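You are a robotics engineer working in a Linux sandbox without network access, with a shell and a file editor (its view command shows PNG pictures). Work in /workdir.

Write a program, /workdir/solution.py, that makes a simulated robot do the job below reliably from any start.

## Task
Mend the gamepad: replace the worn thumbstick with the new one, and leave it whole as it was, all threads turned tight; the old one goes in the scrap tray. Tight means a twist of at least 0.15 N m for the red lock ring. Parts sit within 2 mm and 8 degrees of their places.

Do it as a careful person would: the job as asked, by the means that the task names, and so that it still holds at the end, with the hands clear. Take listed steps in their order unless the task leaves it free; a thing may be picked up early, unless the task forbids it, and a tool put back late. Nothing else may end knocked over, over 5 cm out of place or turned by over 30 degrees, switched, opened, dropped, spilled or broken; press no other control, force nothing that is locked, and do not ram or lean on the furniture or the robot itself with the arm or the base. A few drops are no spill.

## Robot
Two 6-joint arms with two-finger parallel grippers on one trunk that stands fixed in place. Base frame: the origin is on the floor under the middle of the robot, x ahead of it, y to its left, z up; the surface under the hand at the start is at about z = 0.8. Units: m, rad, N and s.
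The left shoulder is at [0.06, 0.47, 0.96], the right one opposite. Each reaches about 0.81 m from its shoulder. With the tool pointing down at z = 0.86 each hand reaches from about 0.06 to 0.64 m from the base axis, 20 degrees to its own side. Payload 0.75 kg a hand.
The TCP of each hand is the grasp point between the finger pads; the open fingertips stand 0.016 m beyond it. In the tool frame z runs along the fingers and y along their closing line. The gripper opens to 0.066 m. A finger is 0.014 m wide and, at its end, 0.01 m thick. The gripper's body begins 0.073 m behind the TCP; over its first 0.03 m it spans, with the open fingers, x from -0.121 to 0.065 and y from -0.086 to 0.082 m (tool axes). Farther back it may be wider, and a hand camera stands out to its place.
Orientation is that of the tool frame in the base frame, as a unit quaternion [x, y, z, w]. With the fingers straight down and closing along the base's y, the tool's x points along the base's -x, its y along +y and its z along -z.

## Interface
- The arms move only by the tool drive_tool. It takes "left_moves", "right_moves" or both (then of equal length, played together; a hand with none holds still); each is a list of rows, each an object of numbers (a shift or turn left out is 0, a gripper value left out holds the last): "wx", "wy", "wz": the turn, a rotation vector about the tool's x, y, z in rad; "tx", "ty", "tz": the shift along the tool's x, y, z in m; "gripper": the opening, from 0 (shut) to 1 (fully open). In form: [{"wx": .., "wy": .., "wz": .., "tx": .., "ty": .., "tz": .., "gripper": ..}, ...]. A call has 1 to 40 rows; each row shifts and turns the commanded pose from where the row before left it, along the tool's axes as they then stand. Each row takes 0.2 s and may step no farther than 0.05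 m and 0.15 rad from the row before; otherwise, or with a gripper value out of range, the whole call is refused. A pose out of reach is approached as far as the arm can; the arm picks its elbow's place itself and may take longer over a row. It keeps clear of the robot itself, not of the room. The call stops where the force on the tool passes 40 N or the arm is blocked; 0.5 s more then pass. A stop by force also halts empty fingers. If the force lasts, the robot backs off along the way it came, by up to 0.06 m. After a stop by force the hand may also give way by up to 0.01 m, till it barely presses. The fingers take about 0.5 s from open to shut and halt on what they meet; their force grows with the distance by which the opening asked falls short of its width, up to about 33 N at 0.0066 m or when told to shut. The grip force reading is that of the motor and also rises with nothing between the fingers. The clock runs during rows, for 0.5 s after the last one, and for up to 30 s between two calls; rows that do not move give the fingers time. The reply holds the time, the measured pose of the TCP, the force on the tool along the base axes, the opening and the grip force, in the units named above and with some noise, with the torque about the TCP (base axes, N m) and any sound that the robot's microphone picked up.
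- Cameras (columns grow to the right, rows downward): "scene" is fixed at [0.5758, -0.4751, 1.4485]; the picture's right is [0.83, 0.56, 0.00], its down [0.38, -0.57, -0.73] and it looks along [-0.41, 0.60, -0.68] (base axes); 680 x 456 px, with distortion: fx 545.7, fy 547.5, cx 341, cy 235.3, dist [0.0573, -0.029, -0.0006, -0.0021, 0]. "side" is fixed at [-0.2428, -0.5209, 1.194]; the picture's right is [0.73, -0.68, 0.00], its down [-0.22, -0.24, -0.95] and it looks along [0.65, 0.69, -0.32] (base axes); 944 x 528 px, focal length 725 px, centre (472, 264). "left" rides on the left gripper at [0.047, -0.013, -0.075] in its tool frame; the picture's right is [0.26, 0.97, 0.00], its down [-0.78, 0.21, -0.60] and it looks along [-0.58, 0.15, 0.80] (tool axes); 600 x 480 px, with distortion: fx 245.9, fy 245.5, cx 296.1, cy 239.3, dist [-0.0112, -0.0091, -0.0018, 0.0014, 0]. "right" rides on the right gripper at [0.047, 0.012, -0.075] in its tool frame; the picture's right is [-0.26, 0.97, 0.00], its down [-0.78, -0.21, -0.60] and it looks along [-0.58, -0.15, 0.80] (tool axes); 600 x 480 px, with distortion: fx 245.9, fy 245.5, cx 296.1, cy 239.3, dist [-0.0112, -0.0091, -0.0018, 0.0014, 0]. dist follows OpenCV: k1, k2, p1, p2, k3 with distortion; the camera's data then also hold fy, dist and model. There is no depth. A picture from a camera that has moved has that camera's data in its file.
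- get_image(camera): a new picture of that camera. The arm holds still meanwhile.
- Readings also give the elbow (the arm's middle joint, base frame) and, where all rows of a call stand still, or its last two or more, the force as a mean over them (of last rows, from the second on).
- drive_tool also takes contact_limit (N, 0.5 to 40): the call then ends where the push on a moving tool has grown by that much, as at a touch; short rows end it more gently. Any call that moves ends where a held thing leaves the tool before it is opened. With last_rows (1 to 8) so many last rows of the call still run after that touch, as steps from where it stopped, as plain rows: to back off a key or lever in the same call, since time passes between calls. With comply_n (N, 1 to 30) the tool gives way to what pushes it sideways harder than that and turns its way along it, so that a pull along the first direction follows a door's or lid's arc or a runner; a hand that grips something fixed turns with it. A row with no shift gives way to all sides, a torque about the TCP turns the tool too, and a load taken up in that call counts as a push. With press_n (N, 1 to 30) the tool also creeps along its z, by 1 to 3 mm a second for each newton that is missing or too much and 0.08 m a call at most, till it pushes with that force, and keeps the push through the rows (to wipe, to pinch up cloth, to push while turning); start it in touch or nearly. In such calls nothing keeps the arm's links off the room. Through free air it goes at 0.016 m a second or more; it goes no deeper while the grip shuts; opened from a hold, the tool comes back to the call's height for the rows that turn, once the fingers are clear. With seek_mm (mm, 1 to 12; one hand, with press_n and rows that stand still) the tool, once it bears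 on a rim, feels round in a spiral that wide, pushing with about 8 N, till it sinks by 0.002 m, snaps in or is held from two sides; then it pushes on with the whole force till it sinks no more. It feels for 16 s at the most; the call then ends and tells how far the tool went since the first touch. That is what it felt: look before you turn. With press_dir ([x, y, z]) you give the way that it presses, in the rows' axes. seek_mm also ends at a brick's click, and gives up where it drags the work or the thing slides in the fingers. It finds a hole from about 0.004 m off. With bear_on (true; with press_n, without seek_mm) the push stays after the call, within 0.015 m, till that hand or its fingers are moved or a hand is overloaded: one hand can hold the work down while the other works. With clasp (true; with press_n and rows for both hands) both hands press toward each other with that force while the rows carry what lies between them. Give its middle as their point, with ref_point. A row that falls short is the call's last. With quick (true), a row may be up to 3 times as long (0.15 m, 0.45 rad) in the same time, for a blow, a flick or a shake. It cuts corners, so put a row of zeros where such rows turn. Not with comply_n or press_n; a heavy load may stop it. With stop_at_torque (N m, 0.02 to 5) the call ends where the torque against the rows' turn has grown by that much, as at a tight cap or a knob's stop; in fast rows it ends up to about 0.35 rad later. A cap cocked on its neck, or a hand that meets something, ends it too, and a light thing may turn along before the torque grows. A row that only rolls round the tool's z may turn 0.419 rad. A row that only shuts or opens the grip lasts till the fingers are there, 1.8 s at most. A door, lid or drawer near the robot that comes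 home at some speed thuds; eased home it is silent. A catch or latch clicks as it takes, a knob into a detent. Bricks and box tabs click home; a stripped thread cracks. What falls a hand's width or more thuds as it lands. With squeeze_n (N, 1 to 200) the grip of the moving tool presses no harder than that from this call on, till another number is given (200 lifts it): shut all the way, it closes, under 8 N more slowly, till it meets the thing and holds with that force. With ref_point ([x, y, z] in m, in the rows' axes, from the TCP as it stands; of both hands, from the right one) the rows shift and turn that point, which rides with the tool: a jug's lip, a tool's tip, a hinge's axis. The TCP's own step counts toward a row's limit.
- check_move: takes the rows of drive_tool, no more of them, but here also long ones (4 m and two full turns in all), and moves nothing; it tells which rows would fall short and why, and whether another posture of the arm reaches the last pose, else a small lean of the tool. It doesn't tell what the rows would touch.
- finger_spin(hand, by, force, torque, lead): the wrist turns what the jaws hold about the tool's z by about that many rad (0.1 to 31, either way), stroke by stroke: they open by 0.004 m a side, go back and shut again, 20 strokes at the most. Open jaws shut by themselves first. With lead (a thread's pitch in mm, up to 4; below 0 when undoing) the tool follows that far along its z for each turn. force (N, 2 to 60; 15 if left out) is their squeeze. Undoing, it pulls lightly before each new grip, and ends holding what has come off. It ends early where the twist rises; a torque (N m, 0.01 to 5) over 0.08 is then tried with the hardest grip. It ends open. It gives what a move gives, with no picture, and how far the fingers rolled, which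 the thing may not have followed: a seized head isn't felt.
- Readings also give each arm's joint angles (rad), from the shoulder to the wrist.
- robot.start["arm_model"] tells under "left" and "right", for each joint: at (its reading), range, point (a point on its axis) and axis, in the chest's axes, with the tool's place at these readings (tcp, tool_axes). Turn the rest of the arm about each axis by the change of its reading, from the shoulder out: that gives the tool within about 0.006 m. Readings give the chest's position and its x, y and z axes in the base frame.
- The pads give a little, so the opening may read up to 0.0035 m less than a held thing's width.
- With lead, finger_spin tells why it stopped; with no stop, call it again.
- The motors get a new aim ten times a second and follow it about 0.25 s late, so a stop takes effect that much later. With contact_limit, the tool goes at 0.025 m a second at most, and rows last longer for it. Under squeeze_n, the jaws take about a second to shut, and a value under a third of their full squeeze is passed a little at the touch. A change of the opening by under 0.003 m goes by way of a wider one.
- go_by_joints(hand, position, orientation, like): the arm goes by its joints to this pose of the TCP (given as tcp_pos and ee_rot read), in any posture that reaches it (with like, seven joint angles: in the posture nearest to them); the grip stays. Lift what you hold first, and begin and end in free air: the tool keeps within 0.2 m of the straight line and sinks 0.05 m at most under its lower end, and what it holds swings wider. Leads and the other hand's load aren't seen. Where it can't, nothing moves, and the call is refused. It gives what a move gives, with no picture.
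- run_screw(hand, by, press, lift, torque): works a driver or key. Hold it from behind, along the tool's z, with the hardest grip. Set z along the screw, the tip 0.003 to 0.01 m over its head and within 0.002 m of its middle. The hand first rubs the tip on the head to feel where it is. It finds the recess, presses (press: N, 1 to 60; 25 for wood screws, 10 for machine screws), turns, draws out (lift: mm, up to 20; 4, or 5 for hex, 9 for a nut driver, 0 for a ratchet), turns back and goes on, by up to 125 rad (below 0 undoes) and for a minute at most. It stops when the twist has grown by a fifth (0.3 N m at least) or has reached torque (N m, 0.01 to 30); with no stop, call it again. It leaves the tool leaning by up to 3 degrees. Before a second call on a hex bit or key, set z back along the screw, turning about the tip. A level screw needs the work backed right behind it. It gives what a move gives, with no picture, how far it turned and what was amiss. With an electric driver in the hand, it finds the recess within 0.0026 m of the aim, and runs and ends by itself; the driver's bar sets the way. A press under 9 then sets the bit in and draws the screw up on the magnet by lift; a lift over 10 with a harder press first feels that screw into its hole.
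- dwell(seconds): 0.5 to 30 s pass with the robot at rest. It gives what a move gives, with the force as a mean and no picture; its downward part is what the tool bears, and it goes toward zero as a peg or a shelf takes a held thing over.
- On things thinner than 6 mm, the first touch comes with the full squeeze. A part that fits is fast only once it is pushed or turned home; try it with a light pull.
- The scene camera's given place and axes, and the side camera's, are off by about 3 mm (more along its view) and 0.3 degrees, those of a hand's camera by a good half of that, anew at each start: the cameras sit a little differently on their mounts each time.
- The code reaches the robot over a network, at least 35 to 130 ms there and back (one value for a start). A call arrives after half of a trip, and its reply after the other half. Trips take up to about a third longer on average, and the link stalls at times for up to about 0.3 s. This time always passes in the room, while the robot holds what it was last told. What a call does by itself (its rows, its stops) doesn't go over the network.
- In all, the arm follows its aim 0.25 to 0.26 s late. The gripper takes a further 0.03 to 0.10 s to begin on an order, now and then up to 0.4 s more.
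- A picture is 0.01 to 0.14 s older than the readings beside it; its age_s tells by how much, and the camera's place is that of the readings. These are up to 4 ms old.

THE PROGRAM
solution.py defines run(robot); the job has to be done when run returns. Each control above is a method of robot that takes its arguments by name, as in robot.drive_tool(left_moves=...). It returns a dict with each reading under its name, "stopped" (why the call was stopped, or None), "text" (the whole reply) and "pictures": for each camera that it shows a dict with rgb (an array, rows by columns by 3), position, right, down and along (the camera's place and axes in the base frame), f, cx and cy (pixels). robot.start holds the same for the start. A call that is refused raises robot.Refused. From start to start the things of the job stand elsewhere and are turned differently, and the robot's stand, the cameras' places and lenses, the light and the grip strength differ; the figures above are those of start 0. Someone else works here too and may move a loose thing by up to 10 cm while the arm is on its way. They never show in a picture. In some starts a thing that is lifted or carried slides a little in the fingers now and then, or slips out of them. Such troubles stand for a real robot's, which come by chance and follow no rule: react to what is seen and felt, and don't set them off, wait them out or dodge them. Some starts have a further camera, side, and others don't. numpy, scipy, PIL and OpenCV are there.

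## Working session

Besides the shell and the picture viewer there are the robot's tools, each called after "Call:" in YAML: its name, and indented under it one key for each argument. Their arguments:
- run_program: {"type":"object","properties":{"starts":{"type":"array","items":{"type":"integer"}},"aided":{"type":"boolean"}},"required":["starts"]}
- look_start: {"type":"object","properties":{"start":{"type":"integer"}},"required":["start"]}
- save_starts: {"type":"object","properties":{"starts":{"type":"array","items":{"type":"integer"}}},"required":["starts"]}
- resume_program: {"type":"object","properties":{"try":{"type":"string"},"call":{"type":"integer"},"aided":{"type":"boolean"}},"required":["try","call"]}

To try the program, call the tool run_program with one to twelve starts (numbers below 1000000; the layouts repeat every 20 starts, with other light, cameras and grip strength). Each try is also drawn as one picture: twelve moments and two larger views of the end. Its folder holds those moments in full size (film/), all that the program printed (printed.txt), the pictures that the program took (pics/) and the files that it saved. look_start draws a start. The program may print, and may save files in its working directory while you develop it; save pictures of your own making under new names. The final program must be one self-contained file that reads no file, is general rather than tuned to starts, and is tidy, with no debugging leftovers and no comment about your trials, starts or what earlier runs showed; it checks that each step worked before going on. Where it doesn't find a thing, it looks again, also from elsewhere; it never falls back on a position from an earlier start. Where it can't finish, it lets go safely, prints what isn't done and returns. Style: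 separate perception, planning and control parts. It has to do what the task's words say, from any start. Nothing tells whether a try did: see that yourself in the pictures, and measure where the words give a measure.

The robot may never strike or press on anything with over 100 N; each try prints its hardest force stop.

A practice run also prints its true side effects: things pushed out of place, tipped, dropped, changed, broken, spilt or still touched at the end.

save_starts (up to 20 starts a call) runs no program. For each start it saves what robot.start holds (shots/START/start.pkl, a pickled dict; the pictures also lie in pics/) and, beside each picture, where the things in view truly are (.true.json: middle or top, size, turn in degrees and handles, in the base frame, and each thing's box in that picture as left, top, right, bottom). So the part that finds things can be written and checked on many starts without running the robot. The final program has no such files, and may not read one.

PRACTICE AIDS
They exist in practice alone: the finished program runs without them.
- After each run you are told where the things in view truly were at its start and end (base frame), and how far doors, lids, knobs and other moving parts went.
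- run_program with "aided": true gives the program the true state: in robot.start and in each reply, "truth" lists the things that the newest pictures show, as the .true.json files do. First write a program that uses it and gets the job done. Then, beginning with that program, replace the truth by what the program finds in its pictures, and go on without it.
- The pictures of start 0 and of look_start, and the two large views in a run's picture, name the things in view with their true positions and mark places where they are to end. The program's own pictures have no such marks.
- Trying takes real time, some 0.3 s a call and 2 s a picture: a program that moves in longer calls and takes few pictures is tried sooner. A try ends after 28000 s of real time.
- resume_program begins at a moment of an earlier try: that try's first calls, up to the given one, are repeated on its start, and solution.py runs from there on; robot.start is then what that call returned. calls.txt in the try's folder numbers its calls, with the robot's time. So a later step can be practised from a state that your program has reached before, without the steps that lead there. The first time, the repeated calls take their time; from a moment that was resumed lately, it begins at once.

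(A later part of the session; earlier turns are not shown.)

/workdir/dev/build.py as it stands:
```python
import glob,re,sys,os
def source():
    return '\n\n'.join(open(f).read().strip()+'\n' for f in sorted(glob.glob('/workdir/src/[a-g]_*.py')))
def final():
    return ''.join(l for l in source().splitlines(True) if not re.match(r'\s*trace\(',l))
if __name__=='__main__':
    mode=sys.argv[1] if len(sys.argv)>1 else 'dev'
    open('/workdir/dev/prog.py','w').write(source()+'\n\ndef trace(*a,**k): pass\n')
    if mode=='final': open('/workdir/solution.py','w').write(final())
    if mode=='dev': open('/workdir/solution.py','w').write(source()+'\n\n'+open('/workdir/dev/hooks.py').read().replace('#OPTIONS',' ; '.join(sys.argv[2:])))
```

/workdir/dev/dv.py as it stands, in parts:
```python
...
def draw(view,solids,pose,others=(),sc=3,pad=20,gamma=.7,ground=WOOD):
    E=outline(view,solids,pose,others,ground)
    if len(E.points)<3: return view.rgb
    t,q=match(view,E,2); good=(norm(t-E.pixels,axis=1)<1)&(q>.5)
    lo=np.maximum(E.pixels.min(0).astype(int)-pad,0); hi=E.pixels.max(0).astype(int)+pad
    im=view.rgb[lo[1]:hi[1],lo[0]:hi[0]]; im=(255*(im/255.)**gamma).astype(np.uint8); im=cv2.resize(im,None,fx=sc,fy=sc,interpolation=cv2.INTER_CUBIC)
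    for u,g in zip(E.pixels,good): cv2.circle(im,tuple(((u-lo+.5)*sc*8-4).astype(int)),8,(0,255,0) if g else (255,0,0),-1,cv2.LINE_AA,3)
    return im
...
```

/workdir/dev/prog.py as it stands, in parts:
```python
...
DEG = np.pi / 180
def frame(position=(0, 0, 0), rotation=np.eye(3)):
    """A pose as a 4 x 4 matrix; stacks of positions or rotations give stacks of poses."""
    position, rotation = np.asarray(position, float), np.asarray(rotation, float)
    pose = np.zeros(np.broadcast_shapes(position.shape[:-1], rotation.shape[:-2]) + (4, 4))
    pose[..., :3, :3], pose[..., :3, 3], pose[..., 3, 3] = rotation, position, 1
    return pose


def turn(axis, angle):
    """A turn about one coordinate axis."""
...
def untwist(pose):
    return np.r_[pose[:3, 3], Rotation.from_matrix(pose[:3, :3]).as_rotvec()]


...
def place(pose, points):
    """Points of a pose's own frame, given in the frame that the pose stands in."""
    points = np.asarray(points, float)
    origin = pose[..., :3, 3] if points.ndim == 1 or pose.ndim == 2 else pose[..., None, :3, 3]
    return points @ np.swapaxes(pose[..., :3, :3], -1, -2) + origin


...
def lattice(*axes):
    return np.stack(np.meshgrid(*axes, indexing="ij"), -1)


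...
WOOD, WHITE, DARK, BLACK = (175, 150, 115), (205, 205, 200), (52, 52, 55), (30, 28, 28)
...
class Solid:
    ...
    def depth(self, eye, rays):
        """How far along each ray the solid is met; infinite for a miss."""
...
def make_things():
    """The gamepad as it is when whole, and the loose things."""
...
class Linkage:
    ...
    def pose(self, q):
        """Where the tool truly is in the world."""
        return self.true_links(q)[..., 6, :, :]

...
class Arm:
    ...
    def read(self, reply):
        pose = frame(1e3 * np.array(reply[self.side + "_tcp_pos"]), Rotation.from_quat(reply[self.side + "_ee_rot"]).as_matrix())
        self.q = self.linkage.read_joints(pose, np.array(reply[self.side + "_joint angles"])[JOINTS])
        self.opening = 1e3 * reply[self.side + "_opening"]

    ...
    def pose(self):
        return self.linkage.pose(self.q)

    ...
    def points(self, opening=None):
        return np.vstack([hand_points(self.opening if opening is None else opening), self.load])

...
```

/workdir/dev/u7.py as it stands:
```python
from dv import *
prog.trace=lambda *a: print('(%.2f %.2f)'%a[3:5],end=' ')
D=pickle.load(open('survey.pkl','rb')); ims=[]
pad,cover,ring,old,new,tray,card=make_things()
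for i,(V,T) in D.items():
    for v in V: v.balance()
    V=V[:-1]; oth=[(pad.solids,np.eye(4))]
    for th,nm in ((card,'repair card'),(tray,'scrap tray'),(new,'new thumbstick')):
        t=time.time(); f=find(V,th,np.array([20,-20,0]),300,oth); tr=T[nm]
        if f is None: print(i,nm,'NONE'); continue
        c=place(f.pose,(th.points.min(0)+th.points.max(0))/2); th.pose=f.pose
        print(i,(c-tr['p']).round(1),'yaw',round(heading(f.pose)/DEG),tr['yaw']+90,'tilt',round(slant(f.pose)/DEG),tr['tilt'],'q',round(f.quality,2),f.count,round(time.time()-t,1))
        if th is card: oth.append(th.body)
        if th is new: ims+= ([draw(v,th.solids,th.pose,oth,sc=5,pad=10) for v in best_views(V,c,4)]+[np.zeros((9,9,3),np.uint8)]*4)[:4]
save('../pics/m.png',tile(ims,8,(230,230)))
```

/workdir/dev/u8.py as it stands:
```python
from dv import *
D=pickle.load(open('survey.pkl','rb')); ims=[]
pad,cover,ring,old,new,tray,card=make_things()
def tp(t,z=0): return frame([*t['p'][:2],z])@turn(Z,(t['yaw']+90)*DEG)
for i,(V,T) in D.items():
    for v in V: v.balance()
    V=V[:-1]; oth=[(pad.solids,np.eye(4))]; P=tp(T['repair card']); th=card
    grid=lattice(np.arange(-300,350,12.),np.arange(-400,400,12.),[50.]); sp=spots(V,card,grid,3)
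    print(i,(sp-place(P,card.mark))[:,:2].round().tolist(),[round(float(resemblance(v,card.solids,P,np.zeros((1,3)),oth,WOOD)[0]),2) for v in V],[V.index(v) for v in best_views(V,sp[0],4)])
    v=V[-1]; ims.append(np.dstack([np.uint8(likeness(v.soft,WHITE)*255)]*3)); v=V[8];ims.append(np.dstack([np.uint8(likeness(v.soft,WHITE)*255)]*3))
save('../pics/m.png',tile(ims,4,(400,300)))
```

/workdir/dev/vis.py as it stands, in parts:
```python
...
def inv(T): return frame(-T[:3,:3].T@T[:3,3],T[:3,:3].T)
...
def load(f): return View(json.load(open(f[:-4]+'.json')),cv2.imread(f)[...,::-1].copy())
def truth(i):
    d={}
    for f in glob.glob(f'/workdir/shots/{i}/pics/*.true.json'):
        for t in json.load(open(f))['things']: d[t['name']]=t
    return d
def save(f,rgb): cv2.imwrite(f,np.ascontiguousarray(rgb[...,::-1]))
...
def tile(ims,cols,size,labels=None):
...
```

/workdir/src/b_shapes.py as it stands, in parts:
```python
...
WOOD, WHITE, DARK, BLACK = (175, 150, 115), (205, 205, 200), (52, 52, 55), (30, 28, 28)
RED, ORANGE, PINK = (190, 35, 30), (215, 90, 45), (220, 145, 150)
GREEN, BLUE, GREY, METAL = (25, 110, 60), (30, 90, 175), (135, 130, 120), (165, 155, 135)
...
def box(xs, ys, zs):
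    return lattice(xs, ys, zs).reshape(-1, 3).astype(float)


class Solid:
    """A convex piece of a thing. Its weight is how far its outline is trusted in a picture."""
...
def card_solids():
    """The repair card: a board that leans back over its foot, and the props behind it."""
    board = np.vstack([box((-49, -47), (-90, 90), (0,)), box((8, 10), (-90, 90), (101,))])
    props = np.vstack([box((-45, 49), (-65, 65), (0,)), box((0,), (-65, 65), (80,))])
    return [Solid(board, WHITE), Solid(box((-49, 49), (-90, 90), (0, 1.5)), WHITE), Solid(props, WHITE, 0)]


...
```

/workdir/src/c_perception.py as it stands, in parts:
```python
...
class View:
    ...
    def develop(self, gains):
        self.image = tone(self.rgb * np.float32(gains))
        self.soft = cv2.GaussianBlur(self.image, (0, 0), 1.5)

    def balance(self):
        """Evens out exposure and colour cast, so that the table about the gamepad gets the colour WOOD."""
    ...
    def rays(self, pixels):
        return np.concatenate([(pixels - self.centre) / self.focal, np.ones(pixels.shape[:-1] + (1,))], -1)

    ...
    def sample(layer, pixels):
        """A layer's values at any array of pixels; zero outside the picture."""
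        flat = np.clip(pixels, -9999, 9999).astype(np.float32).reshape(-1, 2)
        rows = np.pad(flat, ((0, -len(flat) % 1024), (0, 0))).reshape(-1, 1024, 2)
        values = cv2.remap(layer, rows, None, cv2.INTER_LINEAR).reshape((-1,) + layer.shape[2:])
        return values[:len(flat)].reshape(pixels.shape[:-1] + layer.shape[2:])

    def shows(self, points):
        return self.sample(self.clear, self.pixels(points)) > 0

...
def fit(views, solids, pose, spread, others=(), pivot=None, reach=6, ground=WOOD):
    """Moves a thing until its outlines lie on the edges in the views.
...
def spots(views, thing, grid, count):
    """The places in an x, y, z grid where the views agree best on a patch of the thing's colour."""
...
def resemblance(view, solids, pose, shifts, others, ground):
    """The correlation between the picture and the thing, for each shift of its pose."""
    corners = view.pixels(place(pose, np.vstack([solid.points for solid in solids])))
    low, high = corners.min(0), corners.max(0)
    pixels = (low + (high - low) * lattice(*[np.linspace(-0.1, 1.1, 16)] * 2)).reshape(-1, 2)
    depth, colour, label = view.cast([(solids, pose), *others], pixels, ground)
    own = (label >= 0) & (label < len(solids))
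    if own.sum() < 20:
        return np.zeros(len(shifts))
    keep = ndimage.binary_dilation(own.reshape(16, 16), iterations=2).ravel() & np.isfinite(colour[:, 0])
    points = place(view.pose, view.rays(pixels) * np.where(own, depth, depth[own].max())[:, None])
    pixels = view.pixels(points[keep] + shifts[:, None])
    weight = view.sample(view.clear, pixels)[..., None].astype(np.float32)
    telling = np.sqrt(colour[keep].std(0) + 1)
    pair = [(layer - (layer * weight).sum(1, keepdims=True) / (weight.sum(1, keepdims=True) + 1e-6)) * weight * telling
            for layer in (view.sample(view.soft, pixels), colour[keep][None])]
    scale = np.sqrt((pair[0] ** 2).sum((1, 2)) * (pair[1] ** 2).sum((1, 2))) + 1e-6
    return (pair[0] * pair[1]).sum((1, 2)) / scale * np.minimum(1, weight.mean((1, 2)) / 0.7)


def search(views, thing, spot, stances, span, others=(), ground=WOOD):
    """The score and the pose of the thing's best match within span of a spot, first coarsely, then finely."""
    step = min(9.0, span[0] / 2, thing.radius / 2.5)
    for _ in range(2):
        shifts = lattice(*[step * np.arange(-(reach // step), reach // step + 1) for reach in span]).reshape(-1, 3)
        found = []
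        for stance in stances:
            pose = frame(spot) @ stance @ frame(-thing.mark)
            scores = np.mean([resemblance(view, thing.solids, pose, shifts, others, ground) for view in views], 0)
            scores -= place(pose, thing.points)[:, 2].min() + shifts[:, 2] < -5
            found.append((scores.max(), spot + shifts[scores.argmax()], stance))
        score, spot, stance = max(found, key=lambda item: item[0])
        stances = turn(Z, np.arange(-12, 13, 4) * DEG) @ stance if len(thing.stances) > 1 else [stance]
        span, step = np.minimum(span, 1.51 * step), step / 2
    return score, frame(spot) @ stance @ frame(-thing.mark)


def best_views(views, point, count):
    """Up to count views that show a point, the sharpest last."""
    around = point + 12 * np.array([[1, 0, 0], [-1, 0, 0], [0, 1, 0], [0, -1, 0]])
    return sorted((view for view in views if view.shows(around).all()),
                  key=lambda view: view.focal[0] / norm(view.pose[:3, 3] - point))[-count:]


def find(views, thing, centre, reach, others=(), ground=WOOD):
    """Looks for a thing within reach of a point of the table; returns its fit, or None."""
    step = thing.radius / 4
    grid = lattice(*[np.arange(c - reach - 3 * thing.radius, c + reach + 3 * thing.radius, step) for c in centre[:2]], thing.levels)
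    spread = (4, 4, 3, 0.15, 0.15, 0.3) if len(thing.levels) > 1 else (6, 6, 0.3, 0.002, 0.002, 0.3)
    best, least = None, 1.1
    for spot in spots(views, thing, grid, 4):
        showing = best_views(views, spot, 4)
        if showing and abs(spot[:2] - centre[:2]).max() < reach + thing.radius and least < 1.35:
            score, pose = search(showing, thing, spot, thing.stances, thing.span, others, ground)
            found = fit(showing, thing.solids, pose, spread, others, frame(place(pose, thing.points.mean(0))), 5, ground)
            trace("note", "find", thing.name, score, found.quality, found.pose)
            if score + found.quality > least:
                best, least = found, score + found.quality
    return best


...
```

View /workdir/start0/pics/000_scene.png

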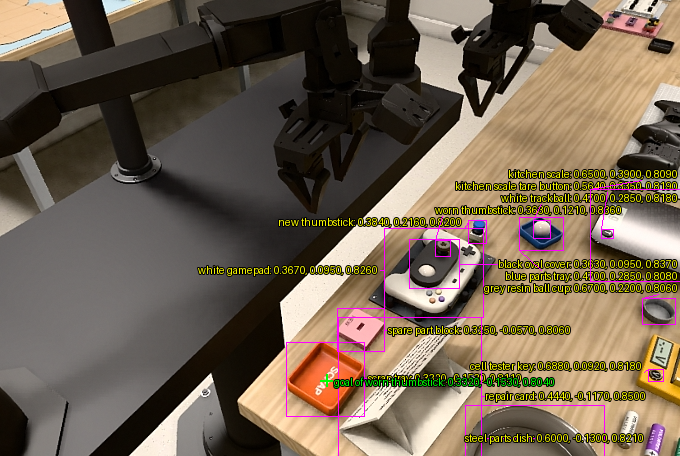

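```bash
cd /workdir/dev; cat > v1.py <<'E'
from dv import *
for i in range(20):
    T=truth(i); c=np.array(T['black oval cover']['centre'])
    def rel(n):
        t=T.get(n)
        if not t: return None
        return ((np.array(t['centre'])-c)[:2]*1e3).round().astype(int).tolist()+[round(t['yaw']+90)]
    print(i,(c[:2]*1e3).round(),*[rel(n) for n in ('repair card','scrap tray','spare part block','blue parts tray','new thumbstick','white gamepad')])
E
python v1.py; python u8.py
```

```text
0 [363.  95.] [81, -212, -7] [-31, -248, 0] [-38, -152, 0] [107, 190, -24] [21, 121, 93] [4, 0, 0]
1 [313.  95.] [91, -204, 6] [-31, -248, 0] [-38, -152, 0] [20, 211, -5] [-93, -98, -35] [4, 0, 0]
2 [313.  95.] [83, -210, -2] [-31, -248, 0] [-38, -152, 0] [33, 216, 26] [13, -160, 214] [4, 0, 0]
3 [413. 195.] [86, -208, -2] [-31, -248, 0] [-38, -152, 0] [107, 179, -28] [-26, -114, 183] [4, 0, 0]
4 [413.  45.] [91, -205, 0] [-31, -248, 0] [-38, -152, 0] [84, 154, 1] [-71, -116, 45] [4, 0, 0]
5 [313.  45.] [89, -210, 7] [-31, -248, 0] [-38, -152, 0] [124, 99, -12] [-76, -44, -75] [4, 0, 0]
6 [363.  -5.] [90, -205, 3] [-31, -248, 0] [-38, -152, 0] [41, 188, 19] [-84, 19, 3] [4, 0, 0]
7 [313. 145.] [74, -217, 0] [-31, -248, 0] [-38, -152, 0] [117, 116, 3] [-80, -60, 139] [4, 0, 0]
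8 [313.  45.] [91, -205, 0] [-31, -248, 0] [-58, -145, 10] [48, 143, -13] [-58, -145, 10] [4, 0, 0]
9 [363.  95.] [82, -204, 4] [-31, -248, 0] [-38, -152, 0] [-1, 197, -12] [21, 128, 144] [4, 0, 0]
10 [313.  95.] [94, -207, -2] [-31, -248, 0] [-38, -152, 0] [127, 90, -24] [-66, -113, 215] [4, 0, 0]
11 [413.  95.] [88, -212, 6] [-31, -248, 0] [-38, -152, 0] [104, 187, 34] [136, -39, 8] [4, 0, 0]
12 [313.  45.] [98, -220, 0] [-31, -248, 0] [-38, -152, 0] [88, 189, -15] [-98, -204, 224] [4, 0, 0]
13 [313.  -5.] [86, -223, 6] [-31, -248, 0] [-38, -152, 0] [127, 86, 3] [63, 128, 264] [4, 0, 0]
14 [363. 195.] [89, -207, -1] [-31, -248, 0] [-38, -152, 0] [20, 206, -25] [-96, -116, 122] [4, 0, 0]
15 [313.  95.] [89, -220, -1] [-31, -248, 0] [-38, -152, 0] [77, 145, -18] [111, -53, 146] [4, 0, 0]
16 [413. 145.] [86, -210, 1] [-31, -250, 1] [-22, -148, -21] [128, 100, -29] [-52, -187, 67] [4, 0, 0]
17 [313.  -5.] [91, -209, -3] [-31, -248, 0] [-38, -152, 0] [40, 224, -20] [102, -57, 137] [4, 0, 0]
18 [363.  45.] [82, -221, 0] [-31, -248, 0] [-38, -152, 0] [94, 167, -4] [-79, -86, 17] [4, 0, 0]
19 [313.  95.] [91, -222, -3] [-31, -248, 0] [-52, -143, -5] [131, 114, -6] [-42, -101, -77] [4, 0, 0]
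15 [[-2.0, -24.0], [274.0, 588.0], [-146.0, -180.0]] [0.66, 0.34, 0.63, 0.0, 0.0, 0.65, 0.4, 0.65, 0.66, 0.51, 0.68] [10, 5, 7, 8]
16 [[-203.0, 398.0], [13.0, -58.0], [-203.0, 542.0]] [0.0, 0.28, 0.0, 0.33, 0.0, 0.63, 0.4, 0.67, 0.39, 0.38, 0.66] [4]
2 [[4.0, -23.0], [232.0, 601.0], [-128.0, -143.0]] [0.28, 0.47, 0.0, 0.05, 0.0, 0.66, 0.41, 0.72, 0.68, 0.6, 0.56] [7, 8, 5, 6]
9 [[5.0, 9.0], [257.0, 597.0], [-187.0, 573.0]] [0.21, 0.27, 0.0, 0.22, 0.0, 0.67, 0.61, 0.74, 0.68, 0.61, 0.61] [9, 5, 8, 6]
1 [[236.0, 598.0], [8.0, -26.0], [-148.0, -146.0]] [0.73, 0.29, 0.0, 0.07, 0.0, 0.7, 0.59, 0.72, 0.66, 0.52, 0.64] [8]
17 [[-4.0, 36.0], [272.0, 576.0], [-136.0, -132.0]] [0.12, 0.42, 0.64, 0.05, 0.0, 0.72, 0.39, 0.72, 0.68, 0.67, 0.66] [5, 9, 8, 6]
19 [[188.0, 613.0], [8.0, 25.0], [-136.0, -131.0]] [0.03, 0.39, 0.0, 0.0, 0.0, 0.68, 0.35, 0.69, 0.62, 0.58, 0.46] [8, 10, 2]
8 [[-4.0, 33.0], [212.0, 597.0], [-124.0, -135.0]] [0.19, 0.32, 0.0, 0.37, 0.05, 0.64, 0.25, 0.74, 0.74, 0.67, 0.59] [9, 8, 5, 6]
```

```bash
cd /workdir/dev; cat > v2.py <<'E'
from dv import *
D=pickle.load(open('survey.pkl','rb')); ims=[]
pad,cover,ring,old,new,tray,card=make_things()
def tp(t,z=0): return frame([*t['p'][:2],z])@turn(Z,(t['yaw']+90)*DEG)
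for i in (15,16,1,19):
    V,T=D[i]
    for v in V: v.balance()
    oth=[(pad.solids,np.eye(4))]; P=tp(T['repair card'])
    for k in (5,6,7,8,9,10):
        ims.append(draw(V[k],card.solids,P,oth,sc=1,pad=40))
save('../pics/m.png',tile(ims,6,(300,240)))
E
python v2.py
```

```text
(no output)
```

View /workdir/pics/m.png

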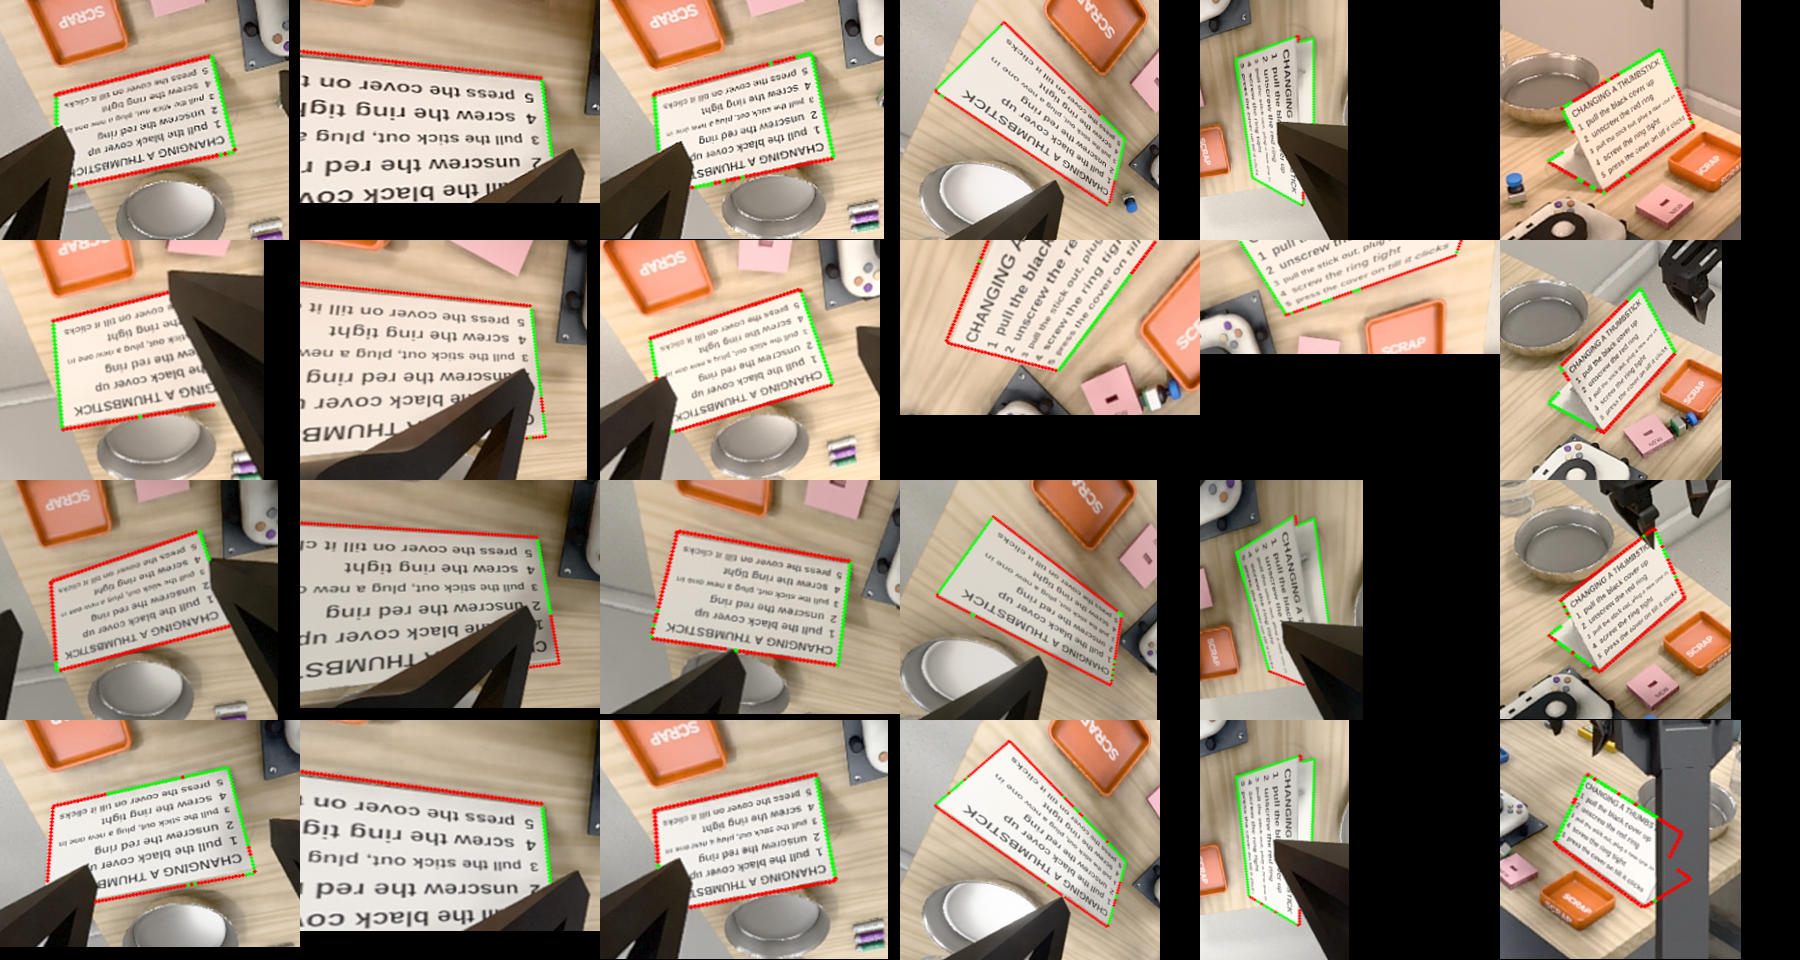

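```bash
cd /workdir; python - <<'E'
import re
s=open('src/c_perception.py').read()
s=s.replace('''def best_views(views, point, count):
    """Up to count views that show a point, the sharpest last."""
    around = point + 12 * np.array([[1, 0, 0], [-1, 0, 0], [0, 1, 0], [0, -1, 0]])
    return sorted((view for view in views if view.shows(around).all()),
                  key=lambda view: view.focal[0] / norm(view.pose[:3, 3] - point))[-count:]
''','''def best_views(views, point, radius, count):
    """Up to count views that show most of a ball about a point, the sharpest last."""
    around = point + radius * lattice(*[(-1, 0, 1)] * 3).reshape(-1, 3)
    return sorted((view for view in views if view.shows(around).mean() > 0.75),
                  key=lambda view: view.focal[0] / norm(view.pose[:3, 3] - point))[-count:]
''')
s=s.replace("showing = best_views(views, spot, 4)","showing = best_views(views, spot, thing.radius, 4)")
open('src/c_perception.py','w').write(s)
E
python dev/build.py lib; cd dev; sed -i 's/best_views(V,c,4)/best_views(V,c,10,4)/' u7.py; python u7.py
```

```text
(0.54 0.40) (0.41 0.08) (0.57 0.24) 15 repair card NONE
(0.67 0.66) 15 [ 0.7  1.5 -0.2] yaw 0 0.0 tilt 0 0 q 0.66 297 0.8
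(0.72 0.87) 15 [ 0.   0.4 -1.4] yaw 57 146.0 tilt 1 0 q 0.87 161 7.2
(0.52 0.36) (0.55 0.09) 16 repair card NONE
(0.61 0.71) 16 [ 1.8 -0.2 -0.3] yaw 1 1.0 tilt 0 0 q 0.71 395 0.5
(0.38 0.28) (0.39 0.20) (0.56 0.74) (0.44 0.24) 16 [0.1 1.9 1. ] yaw -149 67.0 tilt 89 90 q 0.74 213 16.1
(0.60 0.16) (0.42 0.26) (0.49 0.05) 2 repair card NONE
(0.67 0.62) 2 [-2.6  1.2 -0.2] yaw 0 0.0 tilt 0 0 q 0.62 298 0.8
(0.57 0.72) (0.38 0.28) (0.48 0.29) (0.47 0.22) 2 [ 0.8 -0.1 -0.5] yaw -5 214.0 tilt 88 90 q 0.72 229 17.9
(0.70 0.73) 9 [-3.3 -0.7  0.2] yaw 5 4.0 tilt 0 0 q 0.73 647 1.7
(0.63 0.59) 9 [ 2.5 -0.8 -0.3] yaw 0 0.0 tilt 0 0 q 0.59 298 0.8
(0.74 0.86) 9 [-0.2 -0.3 -1.1] yaw 54 144.0 tilt 1 0 q 0.86 140 5.4
(0.66 0.66) (0.46 0.19) (0.45 0.05) 1 [-2.4  0.1  0.5] yaw 6 6.0 tilt 0 0 q 0.66 580 4.2
(0.65 0.71) 1 [ 1.1  2.  -0.2] yaw 0 0.0 tilt 0 0 q 0.71 307 0.7
(0.67 0.77) 1 [ 0.  -0.1 -1.3] yaw 55 -35.0 tilt 1 0 q 0.77 219 5.1
(0.70 0.73) 17 [-2.2  0.7  0.3] yaw -3 -3.0 tilt 0 0 q 0.73 641 1.5
(0.64 0.65) 17 [ 2.  -0.6 -0.3] yaw 0 0.0 tilt 0 0 q 0.65 319 0.6
(0.72 0.92) 17 [-0.   0.1 -1.4] yaw 48 137.0 tilt 1 0 q 0.92 154 4.9
(0.57 0.45) (0.29 0.06) (0.47 0.06) 19 repair card NONE
(0.66 0.71) 19 [ 1.9  1.5 -0.4] yaw 0 0.0 tilt 0 0 q 0.71 326 0.7
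(0.70 0.69) 19 [ 0.2 -0.3  1.3] yaw 101 -77.0 tilt 54 56 q 0.69 285 6.4
(0.69 0.74) 8 [-3.   0.3  0.1] yaw 0 0.0 tilt 0 0 q 0.74 663 1.6
(0.67 0.58) 8 [ 2.3  0.8 -0.4] yaw 0 0.0 tilt 0 0 q 0.58 321 0.6
(0.75 0.93) 8 [ 0.1 -0.3 -1.7] yaw 10 10.0 tilt 0 0 q 0.93 156 5.3
```

```bash
cd /workdir/dev; cat > v3.py <<'E'
from dv import *
D=pickle.load(open('survey.pkl','rb')); ims=[]
pad,cover,ring,old,new,tray,card=make_things()
def tp(t,z=0): return frame([*t['p'][:2],z])@turn(Z,(t['yaw']+90)*DEG)
for i in (15,16,2,19):
    V,T=D[i]
    for v in V: v.balance()
    V=V[:-1]; oth=[(pad.solids,np.eye(4))]; P=tp(T['repair card']); th=card
    grid=lattice(np.arange(-400,400,12.),np.arange(-450,400,12.),[50.]); sp=spots(V,card,grid,4)
    s=min(sp,key=lambda s:norm(s-place(P,card.mark))); sh=best_views(V,s,50,4)
    sc,pose=search(sh,card,s,card.stances,card.span,oth)
    print(i,s-place(P,card.mark),[V.index(v) for v in sh],sc,untwist(inv(P)@pose),[round(float(resemblance(v,card.solids,P,np.zeros((1,3)),oth,WOOD)[0]),2) for v in sh],[round(float(resemblance(v,card.solids,pose,np.zeros((1,3)),oth,WOOD)[0]),2) for v in sh])
    for v in sh: ims.append(draw(v,card.solids,pose,oth,sc=1,pad=40))
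save('../pics/m.png',tile(ims,4,(300,240)))
E
python v3.py
```

```text
15 [6.   9.74 0.  ] [5, 7, 9, 8] 0.6036996 [ 1.54 -4.52  0.    0.    0.   -0.05] [0.65, 0.65, 0.51, 0.66] [0.64, 0.64, 0.49, 0.63]
16 [  9.   -47.74   0.  ] [10, 3, 7, 5] 0.51232135 [ -0.6  -34.49   0.     0.     0.    -0.02] [0.66, 0.33, 0.67, 0.63] [0.56, 0.35, 0.52, 0.62]
2 [ -0.01 -12.52   0.  ] [7, 9, 8, 5] 0.6380198 [ 0.26 -8.54  0.    0.    0.   -0.03] [0.72, 0.6, 0.68, 0.66] [0.69, 0.56, 0.73, 0.64]
19 [ 3.98 11.21  0.  ] [7, 9, 8, 5] 0.6460742 [-0.4  -2.57  0.    0.    0.   -0.02] [0.69, 0.58, 0.62, 0.68] [0.71, 0.58, 0.63, 0.68]
```

```bash
cd /workdir; python - <<'E'
s=open('src/b_shapes.py').read()
s=s.replace('''return [Solid(board, WHITE), Solid(box((-49, 49), (-90, 90), (0, 1.5)), WHITE), Solid(props, WHITE, 0)]''','''return [Solid(board, PAPER), Solid(box((-49, 49), (-90, 90), (0, 1.5)), PAPER), Solid(props, PAPER, 0)]''')
s=s.replace('''RED, ORANGE, PINK = (190, 35, 30), (215, 90, 45), (220, 145, 150)''','''RED, ORANGE, PINK, PAPER = (190, 35, 30), (215, 90, 45), (220, 145, 150), (168, 168, 166)''')
open('src/b_shapes.py','w').write(s)
E
python dev/build.py lib; cd dev; sed "s/,(tray,'scrap tray'),(new,'new thumbstick'))/,)/; /^save/d" u7.py > v4.py; python v4.py
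```

```text
(0.51 0.45) (0.33 0.10) (0.41 0.30) 15 repair card NONE
(0.45 0.43) (0.51 0.18) 16 repair card NONE
(0.55 0.49) (0.34 0.28) (0.48 0.11) 2 repair card NONE
(0.58 0.51) (0.48 0.36) 9 repair card NONE
(0.60 0.69) (0.31 0.10) (0.51 0.20) 1 [-2.4  0.1  0.5] yaw 6 6.0 tilt 0 0 q 0.69 580 3.8
(0.55 0.19) (0.36 0.32) (0.22 0.08) 17 repair card NONE
(0.51 0.45) (0.23 0.11) (0.51 0.09) 19 repair card NONE
(0.54 0.16) (0.31 0.27) 8 repair card NONE
```

```bash
cd /workdir; python - <<'E'
s=open('src/b_shapes.py').read()
s=s.replace("PAPER), Solid(box((-49, 49), (-90, 90), (0, 1.5)), PAPER), Solid(props, PAPER","WHITE), Solid(box((-49, 49), (-90, 90), (0, 1.5)), WHITE), Solid(props, WHITE")
s=s.replace('''RED, ORANGE, PINK, PAPER = (190, 35, 30), (215, 90, 45), (220, 145, 150), (168, 168, 166)''','''RED, ORANGE, PINK = (190, 35, 30), (215, 90, 45), (220, 145, 150)''')
open('src/b_shapes.py','w').write(s)
s=open('src/c_perception.py').read()
s=s.replace('''    for _ in range(2):
        shifts''','''    for finer in (1.0, 0.5, 0.5):
        shifts''').replace('''span, step = np.minimum(span, 1.51 * step), step / 2''','''span, step = np.minimum(span, 3.01 * finer * step), finer * step''')
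s=s.replace('''            found = fit(showing, thing.solids, pose, spread, others, frame(place(pose, thing.points.mean(0))), 5, ground)
''','''            for width in (4 + thing.radius / 5, 4):
                found = fit(showing, thing.solids, pose, spread, others, frame(place(pose, thing.points.mean(0))), width, ground)
                pose = found.pose
''')
open('src/c_perception.py','w').write(s)
E
python dev/build.py lib; cd dev; python u7.py
```

```text
(0.52 0.38) (0.42 0.08) (0.57 0.26) 15 repair card NONE
(0.67 0.67) 15 [ 0.8  1.7 -0.4] yaw 0 0.0 tilt 0 0 q 0.67 297 0.7
(0.72 0.88) 15 [-0.   0.4 -1.2] yaw 57 146.0 tilt 1 0 q 0.88 161 6.5
(0.53 0.36) (0.60 0.11) 16 repair card NONE
(0.61 0.72) 16 [-1.8  2.5 -0.8] yaw 1 1.0 tilt 0 0 q 0.72 394 0.7
(0.38 0.25) (0.39 0.22) (0.56 0.73) (0.44 0.26) 16 [0.1 1.9 1. ] yaw -154 67.0 tilt 89 90 q 0.73 213 24.7
(0.59 0.37) (0.42 0.17) (0.49 0.08) 2 repair card NONE
(0.67 0.63) 2 [-2.6  1.1 -0.4] yaw 0 0.0 tilt 0 0 q 0.63 299 0.7
(0.57 0.73) (0.38 0.25) (0.47 0.29) (0.47 0.23) 2 [ 0.9 -0.1 -0.9] yaw -11 214.0 tilt 88 90 q 0.73 229 19.5
(0.66 0.74) 9 [-3.  -0.7 -0.1] yaw 5 4.0 tilt 0 0 q 0.74 647 1.6
(0.63 0.59) 9 [ 2.4 -0.9 -0.5] yaw 0 0.0 tilt 0 0 q 0.59 297 0.7
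(0.74 0.87) 9 [-0.2 -0.4 -1.2] yaw 54 144.0 tilt 1 0 q 0.87 140 4.9
(0.66 0.66) (0.46 0.10) (0.45 0.07) 1 [-2.4  0.1  0.5] yaw 6 6.0 tilt 0 0 q 0.66 580 4.1
(0.65 0.72) 1 [ 1.2  2.  -0.4] yaw 0 0.0 tilt 0 0 q 0.72 307 0.6
(0.67 0.77) 1 [ 0.1 -0.1 -1.3] yaw 55 -35.0 tilt 1 0 q 0.77 218 4.3
(0.71 0.74) 17 [-2.1  0.7  0.1] yaw -3 -3.0 tilt 0 0 q 0.74 641 1.5
(0.64 0.71) 17 [ 1.9 -0.7 -0.6] yaw 0 0.0 tilt 0 0 q 0.71 318 0.6
(0.72 0.92) 17 [-0.   0.1 -1.3] yaw 48 137.0 tilt 1 0 q 0.92 153 4.4
(0.56 0.45) (0.29 0.07) (0.47 0.06) 19 repair card NONE
(0.66 0.70) 19 [ 1.8  1.3 -0.9] yaw 0 0.0 tilt 0 0 q 0.7 326 0.6
(0.70 0.69) 19 [ 0.2 -0.3  1.1] yaw 101 -77.0 tilt 54 56 q 0.69 286 4.5
(0.69 0.74) 8 [-2.8  0.3 -0.1] yaw 0 0.0 tilt 0 0 q 0.74 662 1.4
(0.67 0.59) 8 [ 2.2  0.8 -0.7] yaw 0 0.0 tilt 0 0 q 0.59 321 0.6
(0.75 0.92) 8 [ 0.1 -0.3 -1.8] yaw 10 10.0 tilt 0 0 q 0.92 156 4.2
```

```bash
cd /workdir/dev; cat > v3.py <<'E'
from dv import *
D=pickle.load(open('survey.pkl','rb')); ims=[]
pad,cover,ring,old,new,tray,card=make_things()
def tp(t,z=0): return frame([*t['p'][:2],z])@turn(Z,(t['yaw']+90)*DEG)
for i in (15,16,2,19):
    V,T=D[i]
    for v in V: v.balance()
    V=V[:-1]; oth=[(pad.solids,np.eye(4))]; P=tp(T['repair card']); th=card
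    grid=lattice(*[np.arange(c - 300 - 150, c + 450, 12.5) for c in (20,-20)], [50.]); sp=spots(V,card,grid,4)
    s=min(sp,key=lambda s:norm(s-place(P,card.mark))); sh=best_views(V,s,50,4)
    sc,pose=search(sh,card,s,card.stances,card.span,oth)
    print(i,s-place(P,card.mark),[V.index(v) for v in sh],sc,untwist(inv(P)@pose),[round(float(resemblance(v,card.solids,P,np.zeros((1,3)),oth,WOOD)[0]),2) for v in sh],[round(float(resemblance(v,card.solids,pose,np.zeros((1,3)),oth,WOOD)[0]),2) for v in sh])
    for v in sh: ims.append(draw(v,card.solids,pose,oth,sc=1,pad=40))
save('../pics/m.png',tile(ims,4,(300,240)))
E
python v3.py
```

```text
15 [ -4.   -25.26   0.  ] [5, 7, 9, 8] 0.52259266 [  1.41 -51.98   0.     0.     0.     0.02] [0.65, 0.65, 0.51, 0.66] [0.51, 0.47, 0.47, 0.66]
16 [ 11.5  -59.74   0.  ] [1, 10, 7, 5] 0.5333135 [  1.83 -36.49   0.     0.     0.     0.05] [0.28, 0.66, 0.67, 0.63] [0.44, 0.58, 0.51, 0.59]
2 [  1.99 -23.02   0.  ] [7, 9, 8, 5] 0.59400755 [  9.25 -34.65   0.     0.     0.     3.11] [0.72, 0.6, 0.68, 0.66] [0.57, 0.52, 0.66, 0.6]
19 [ 6.48 26.21  0.  ] [7, 9, 8, 5] 0.5569873 [  0.4  -25.97   0.     0.     0.     3.12] [0.69, 0.58, 0.62, 0.68] [0.48, 0.49, 0.7, 0.56]
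```

View /workdir/pics/m.png

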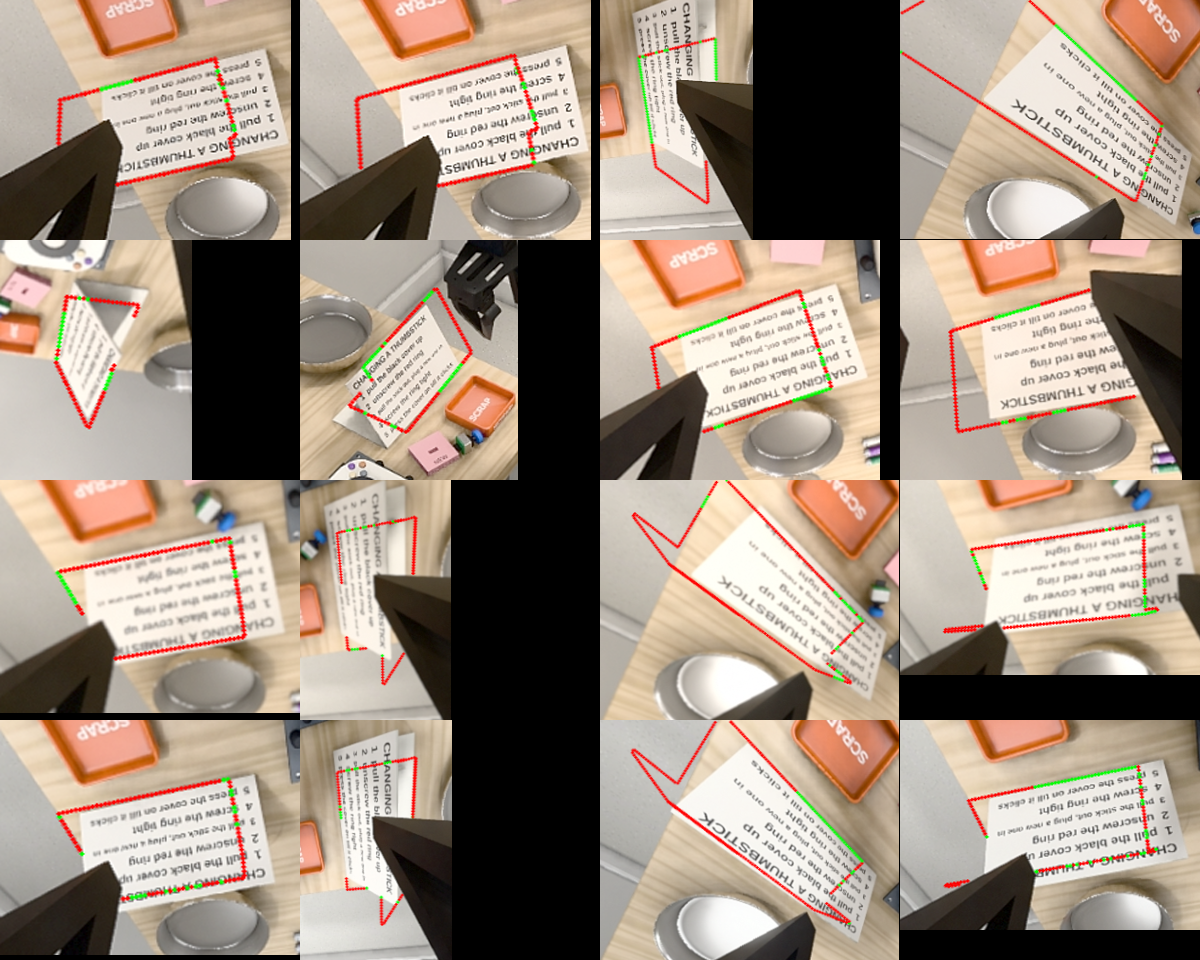

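```bash
cd /workdir; python - <<'E'
s=open('src/c_perception.py').read()
s=s.replace('''    keep = ndimage.binary_dilation(own.reshape(16, 16), iterations=2).ravel() & np.isfinite(colour[:, 0])
    points = place(view.pose, view.rays(pixels) * np.where(own, depth, depth[own].max())[:, None])
''','''    apart, nearest = ndimage.distance_transform_edt(~own.reshape(16, 16), return_indices=True)
    keep = (apart.ravel() <= 2) & np.isfinite(colour[:, 0])
    points = place(view.pose, view.rays(pixels) * depth.reshape(16, 16)[tuple(nearest)].reshape(-1, 1))
''')
s=s.replace("for layer in (view.sample(view.soft, pixels), colour[keep][None])]","for layer in (view.sample(view.softer if min(high - low) > 100 else view.soft, pixels), colour[keep][None])]")
s=s.replace("        self.soft = cv2.GaussianBlur(self.image, (0, 0), 1.5)\n","        self.soft, self.softer = (cv2.GaussianBlur(self.image, (0, 0), blur) for blur in (1.5, 4))\n")
open('src/c_perception.py','w').write(s)
E
python dev/build.py lib; cd dev; python v3.py; python u7.py
```

```text
15 [ -4.   -25.26   0.  ] [5, 7, 9, 8] 0.5489334 [ 16.63 -45.84   0.    -0.    -0.    -2.91] [0.65, 0.74, 0.51, 0.68] [0.58, 0.53, 0.5, 0.58]
16 [ 11.5  -59.74   0.  ] [1, 10, 7, 5] 0.5893487 [  3.34 -37.56   0.     0.     0.     3.12] [0.28, 0.66, 0.74, 0.73] [0.39, 0.68, 0.58, 0.69]
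2 [  1.99 -23.02   0.  ] [7, 9, 8, 5] 0.63441455 [  9.64 -45.74   0.    -0.    -0.    -3.04] [0.76, 0.6, 0.7, 0.7] [0.65, 0.52, 0.64, 0.72]
19 [ 6.48 26.21  0.  ] [7, 9, 8, 5] 0.60856545 [  4.53 -18.84   0.    -0.    -0.    -3.02] [0.76, 0.58, 0.66, 0.73] [0.69, 0.43, 0.66, 0.65]
(0.55 0.23) (0.43 0.08) (0.57 0.26) 15 repair card NONE
(0.67 0.67) 15 [ 0.8  1.7 -0.4] yaw 0 0.0 tilt 0 0 q 0.67 297 1.0
(0.72 0.88) 15 [-0.   0.4 -1.2] yaw 57 146.0 tilt 1 0 q 0.88 161 5.5
(0.59 0.52) (0.54 0.09) 16 [  2.8 -31.4   0.2] yaw -179 1.0 tilt 0 0 q 0.52 389 1.9
(0.62 0.72) 16 [-1.8  2.5 -0.8] yaw 1 1.0 tilt 0 0 q 0.72 394 0.7
(0.38 0.25) (0.39 0.22) (0.56 0.73) (0.44 0.26) 16 [0.1 1.9 1. ] yaw -154 67.0 tilt 89 90 q 0.73 213 14.0
(0.63 0.42) (0.44 0.17) (0.53 0.09) 2 repair card NONE
(0.67 0.63) 2 [-2.6  1.1 -0.4] yaw 0 0.0 tilt 0 0 q 0.63 299 0.6
(0.56 0.73) (0.38 0.25) (0.47 0.29) (0.47 0.23) 2 [ 0.9 -0.1 -0.9] yaw -11 214.0 tilt 88 90 q 0.73 229 13.0
(0.70 0.74) 9 [-3.  -0.7 -0.1] yaw 5 4.0 tilt 0 0 q 0.74 647 1.4
(0.64 0.59) 9 [ 2.4 -0.9 -0.5] yaw 0 0.0 tilt 0 0 q 0.59 297 0.6
(0.74 0.87) 9 [-0.2 -0.4 -1.2] yaw 54 144.0 tilt 1 0 q 0.87 140 4.3
(0.72 0.67) 1 [-2.4  0.1  0.5] yaw 6 6.0 tilt 0 0 q 0.67 580 1.4
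(0.65 0.72) 1 [ 1.2  2.  -0.4] yaw 0 0.0 tilt 0 0 q 0.72 307 0.6
(0.67 0.77) 1 [ 0.1 -0.1 -1.3] yaw 55 -35.0 tilt 1 0 q 0.77 218 4.3
(0.73 0.74) 17 [-2.1  0.7  0.1] yaw -3 -3.0 tilt 0 0 q 0.74 641 1.6
(0.64 0.71) 17 [ 1.9 -0.7 -0.6] yaw 0 0.0 tilt 0 0 q 0.71 318 0.7
(0.72 0.92) 17 [-0.   0.1 -1.3] yaw 48 137.0 tilt 1 0 q 0.92 153 6.2
(0.61 0.44) (0.29 0.06) (0.45 0.06) 19 repair card NONE
(0.66 0.70) 19 [ 1.8  1.3 -0.9] yaw 0 0.0 tilt 0 0 q 0.7 326 0.7
(0.70 0.69) 19 [ 0.2 -0.3  1.1] yaw 101 -77.0 tilt 54 56 q 0.69 286 5.1
(0.60 0.40) (0.42 0.29) 8 repair card NONE
(0.68 0.59) 8 [ 2.2  0.8 -0.7] yaw 0 0.0 tilt 0 0 q 0.59 321 0.7
(0.75 0.92) 8 [ 0.1 -0.3 -1.8] yaw 10 10.0 tilt 0 0 q 0.92 156 5.2
```

```bash
cd /workdir/dev; cat > v5.py <<'E'
from dv import *
D=pickle.load(open('survey.pkl','rb')); ims=[]
pad,cover,ring,old,new,tray,card=make_things()
def tp(t,z=0): return frame([*t['p'][:2],z])@turn(Z,(t['yaw']+90)*DEG)
for i in (15,):
    V,T=D[i]
    for v in V: v.balance()
    V=V[:-1]; oth=[(pad.solids,np.eye(4))]; P=tp(T['repair card']); th=card
    sh=lattice([0.],np.arange(-54,55,9.),[0.]).reshape(-1,3)
    for k in (5,7,9,8):
        print(k,resemblance(V[k],card.solids,frame((0,-25,0))@P,sh,oth,WOOD))
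        print(k,np.array([resemblance(V[k],card.solids,frame(s+(0,-25,0))@P,np.zeros((1,3)),oth,WOOD)[0] for s in sh]))
E
python v5.py
```

```text
5 [0.46 0.48 0.53 0.48 0.51 0.53 0.52 0.47 0.44 0.28 0.14 0.1  0.05]
5 [0.44 0.5  0.5  0.5  0.51 0.52 0.52 0.56 0.62 0.65 0.57 0.6  0.54]
7 [0.45 0.49 0.52 0.52 0.54 0.58 0.61 0.67 0.5  0.4  0.29 0.21 0.14]
7 [0.39 0.46 0.51 0.53 0.54 0.57 0.61 0.67 0.72 0.74 0.65 0.6  0.58]
9 [ 0.12  0.22  0.23  0.37  0.53  0.49  0.44  0.45  0.38  0.22  0.09  0.04 -0.06]
9 [0.35 0.45 0.45 0.47 0.49 0.47 0.44 0.47 0.47 0.51 0.38 0.35 0.37]
8 [0.54 0.6  0.62 0.66 0.65 0.69 0.68 0.66 0.66 0.61 0.5  0.44 0.41]
8 [0.49 0.55 0.65 0.68 0.62 0.69 0.68 0.69 0.68 0.66 0.55 0.54 0.44]
```

```bash
cd /workdir; python - <<'E'
s=open('src/c_perception.py').read()
s=s.replace('''            scores = np.mean([resemblance(view, thing.solids, pose, shifts, others, ground) for view in views], 0)
''','''            scores = np.mean([resemblance(view, thing.solids, pose, shifts, about, ground) for view in views], 0)
''').replace('''        found = []
        for stance in stances:''','''        found, about = [], others if span[0] < 10 else ()
        for stance in stances:''')
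open('src/c_perception.py','w').write(s)
E
python dev/build.py lib; cd dev; python u7.py
```

```text
(0.55 0.23) (0.43 0.08) (0.57 0.26) 15 repair card NONE
(0.67 0.67) 15 [ 0.8  1.7 -0.4] yaw 0 0.0 tilt 0 0 q 0.67 297 0.6
(0.72 0.88) 15 [-0.   0.4 -1.2] yaw 57 146.0 tilt 1 0 q 0.88 161 5.4
(0.59 0.52) (0.55 0.26) 16 [  2.8 -31.4   0.2] yaw -179 1.0 tilt 0 0 q 0.52 389 1.7
(0.62 0.72) 16 [-1.8  2.5 -0.8] yaw 1 1.0 tilt 0 0 q 0.72 394 0.6
(0.38 0.25) (0.39 0.22) (0.56 0.73) (0.44 0.26) 16 [0.1 1.9 1. ] yaw -154 67.0 tilt 89 90 q 0.73 213 17.5
(0.63 0.42) (0.44 0.17) (0.36 0.19) 2 repair card NONE
(0.67 0.63) 2 [-2.6  1.1 -0.4] yaw 0 0.0 tilt 0 0 q 0.63 299 0.7
(0.56 0.73) (0.38 0.25) (0.47 0.29) (0.47 0.23) 2 [ 0.9 -0.1 -0.9] yaw -11 214.0 tilt 88 90 q 0.73 229 20.5
(0.66 0.74) 9 [-3.  -0.7 -0.1] yaw 5 4.0 tilt 0 0 q 0.74 647 1.9
(0.64 0.59) 9 [ 2.4 -0.9 -0.5] yaw 0 0.0 tilt 0 0 q 0.59 297 0.8
(0.74 0.87) 9 [-0.2 -0.4 -1.2] yaw 54 144.0 tilt 1 0 q 0.87 140 10.8
(0.69 0.66) 1 [-2.4  0.1  0.5] yaw 6 6.0 tilt 0 0 q 0.66 580 2.9
(0.65 0.72) 1 [ 1.2  2.  -0.4] yaw 0 0.0 tilt 0 0 q 0.72 307 1.2
(0.67 0.77) 1 [ 0.1 -0.1 -1.3] yaw 55 -35.0 tilt 1 0 q 0.77 218 10.6
(0.62 0.52) (0.46 0.21) (0.32 0.07) 17 [1.1 0.1 0.4] yaw 177 -3.0 tilt 0 0 q 0.52 649 7.0
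(0.64 0.71) 17 [ 1.9 -0.7 -0.6] yaw 0 0.0 tilt 0 0 q 0.71 318 1.0
(0.72 0.92) 17 [-0.   0.1 -1.3] yaw 48 137.0 tilt 1 0 q 0.92 153 8.9
(0.61 0.44) (0.29 0.06) (0.42 0.22) 19 repair card NONE
(0.66 0.70) 19 [ 1.8  1.3 -0.9] yaw 0 0.0 tilt 0 0 q 0.7 326 1.0
(0.70 0.69) 19 [ 0.2 -0.3  1.1] yaw 101 -77.0 tilt 54 56 q 0.69 286 8.4
(0.60 0.40) (0.42 0.29) 8 repair card NONE
(0.68 0.59) 8 [ 2.2  0.8 -0.7] yaw 0 0.0 tilt 0 0 q 0.59 321 1.0
(0.75 0.92) 8 [ 0.1 -0.3 -1.8] yaw 10 10.0 tilt 0 0 q 0.92 156 8.9
```

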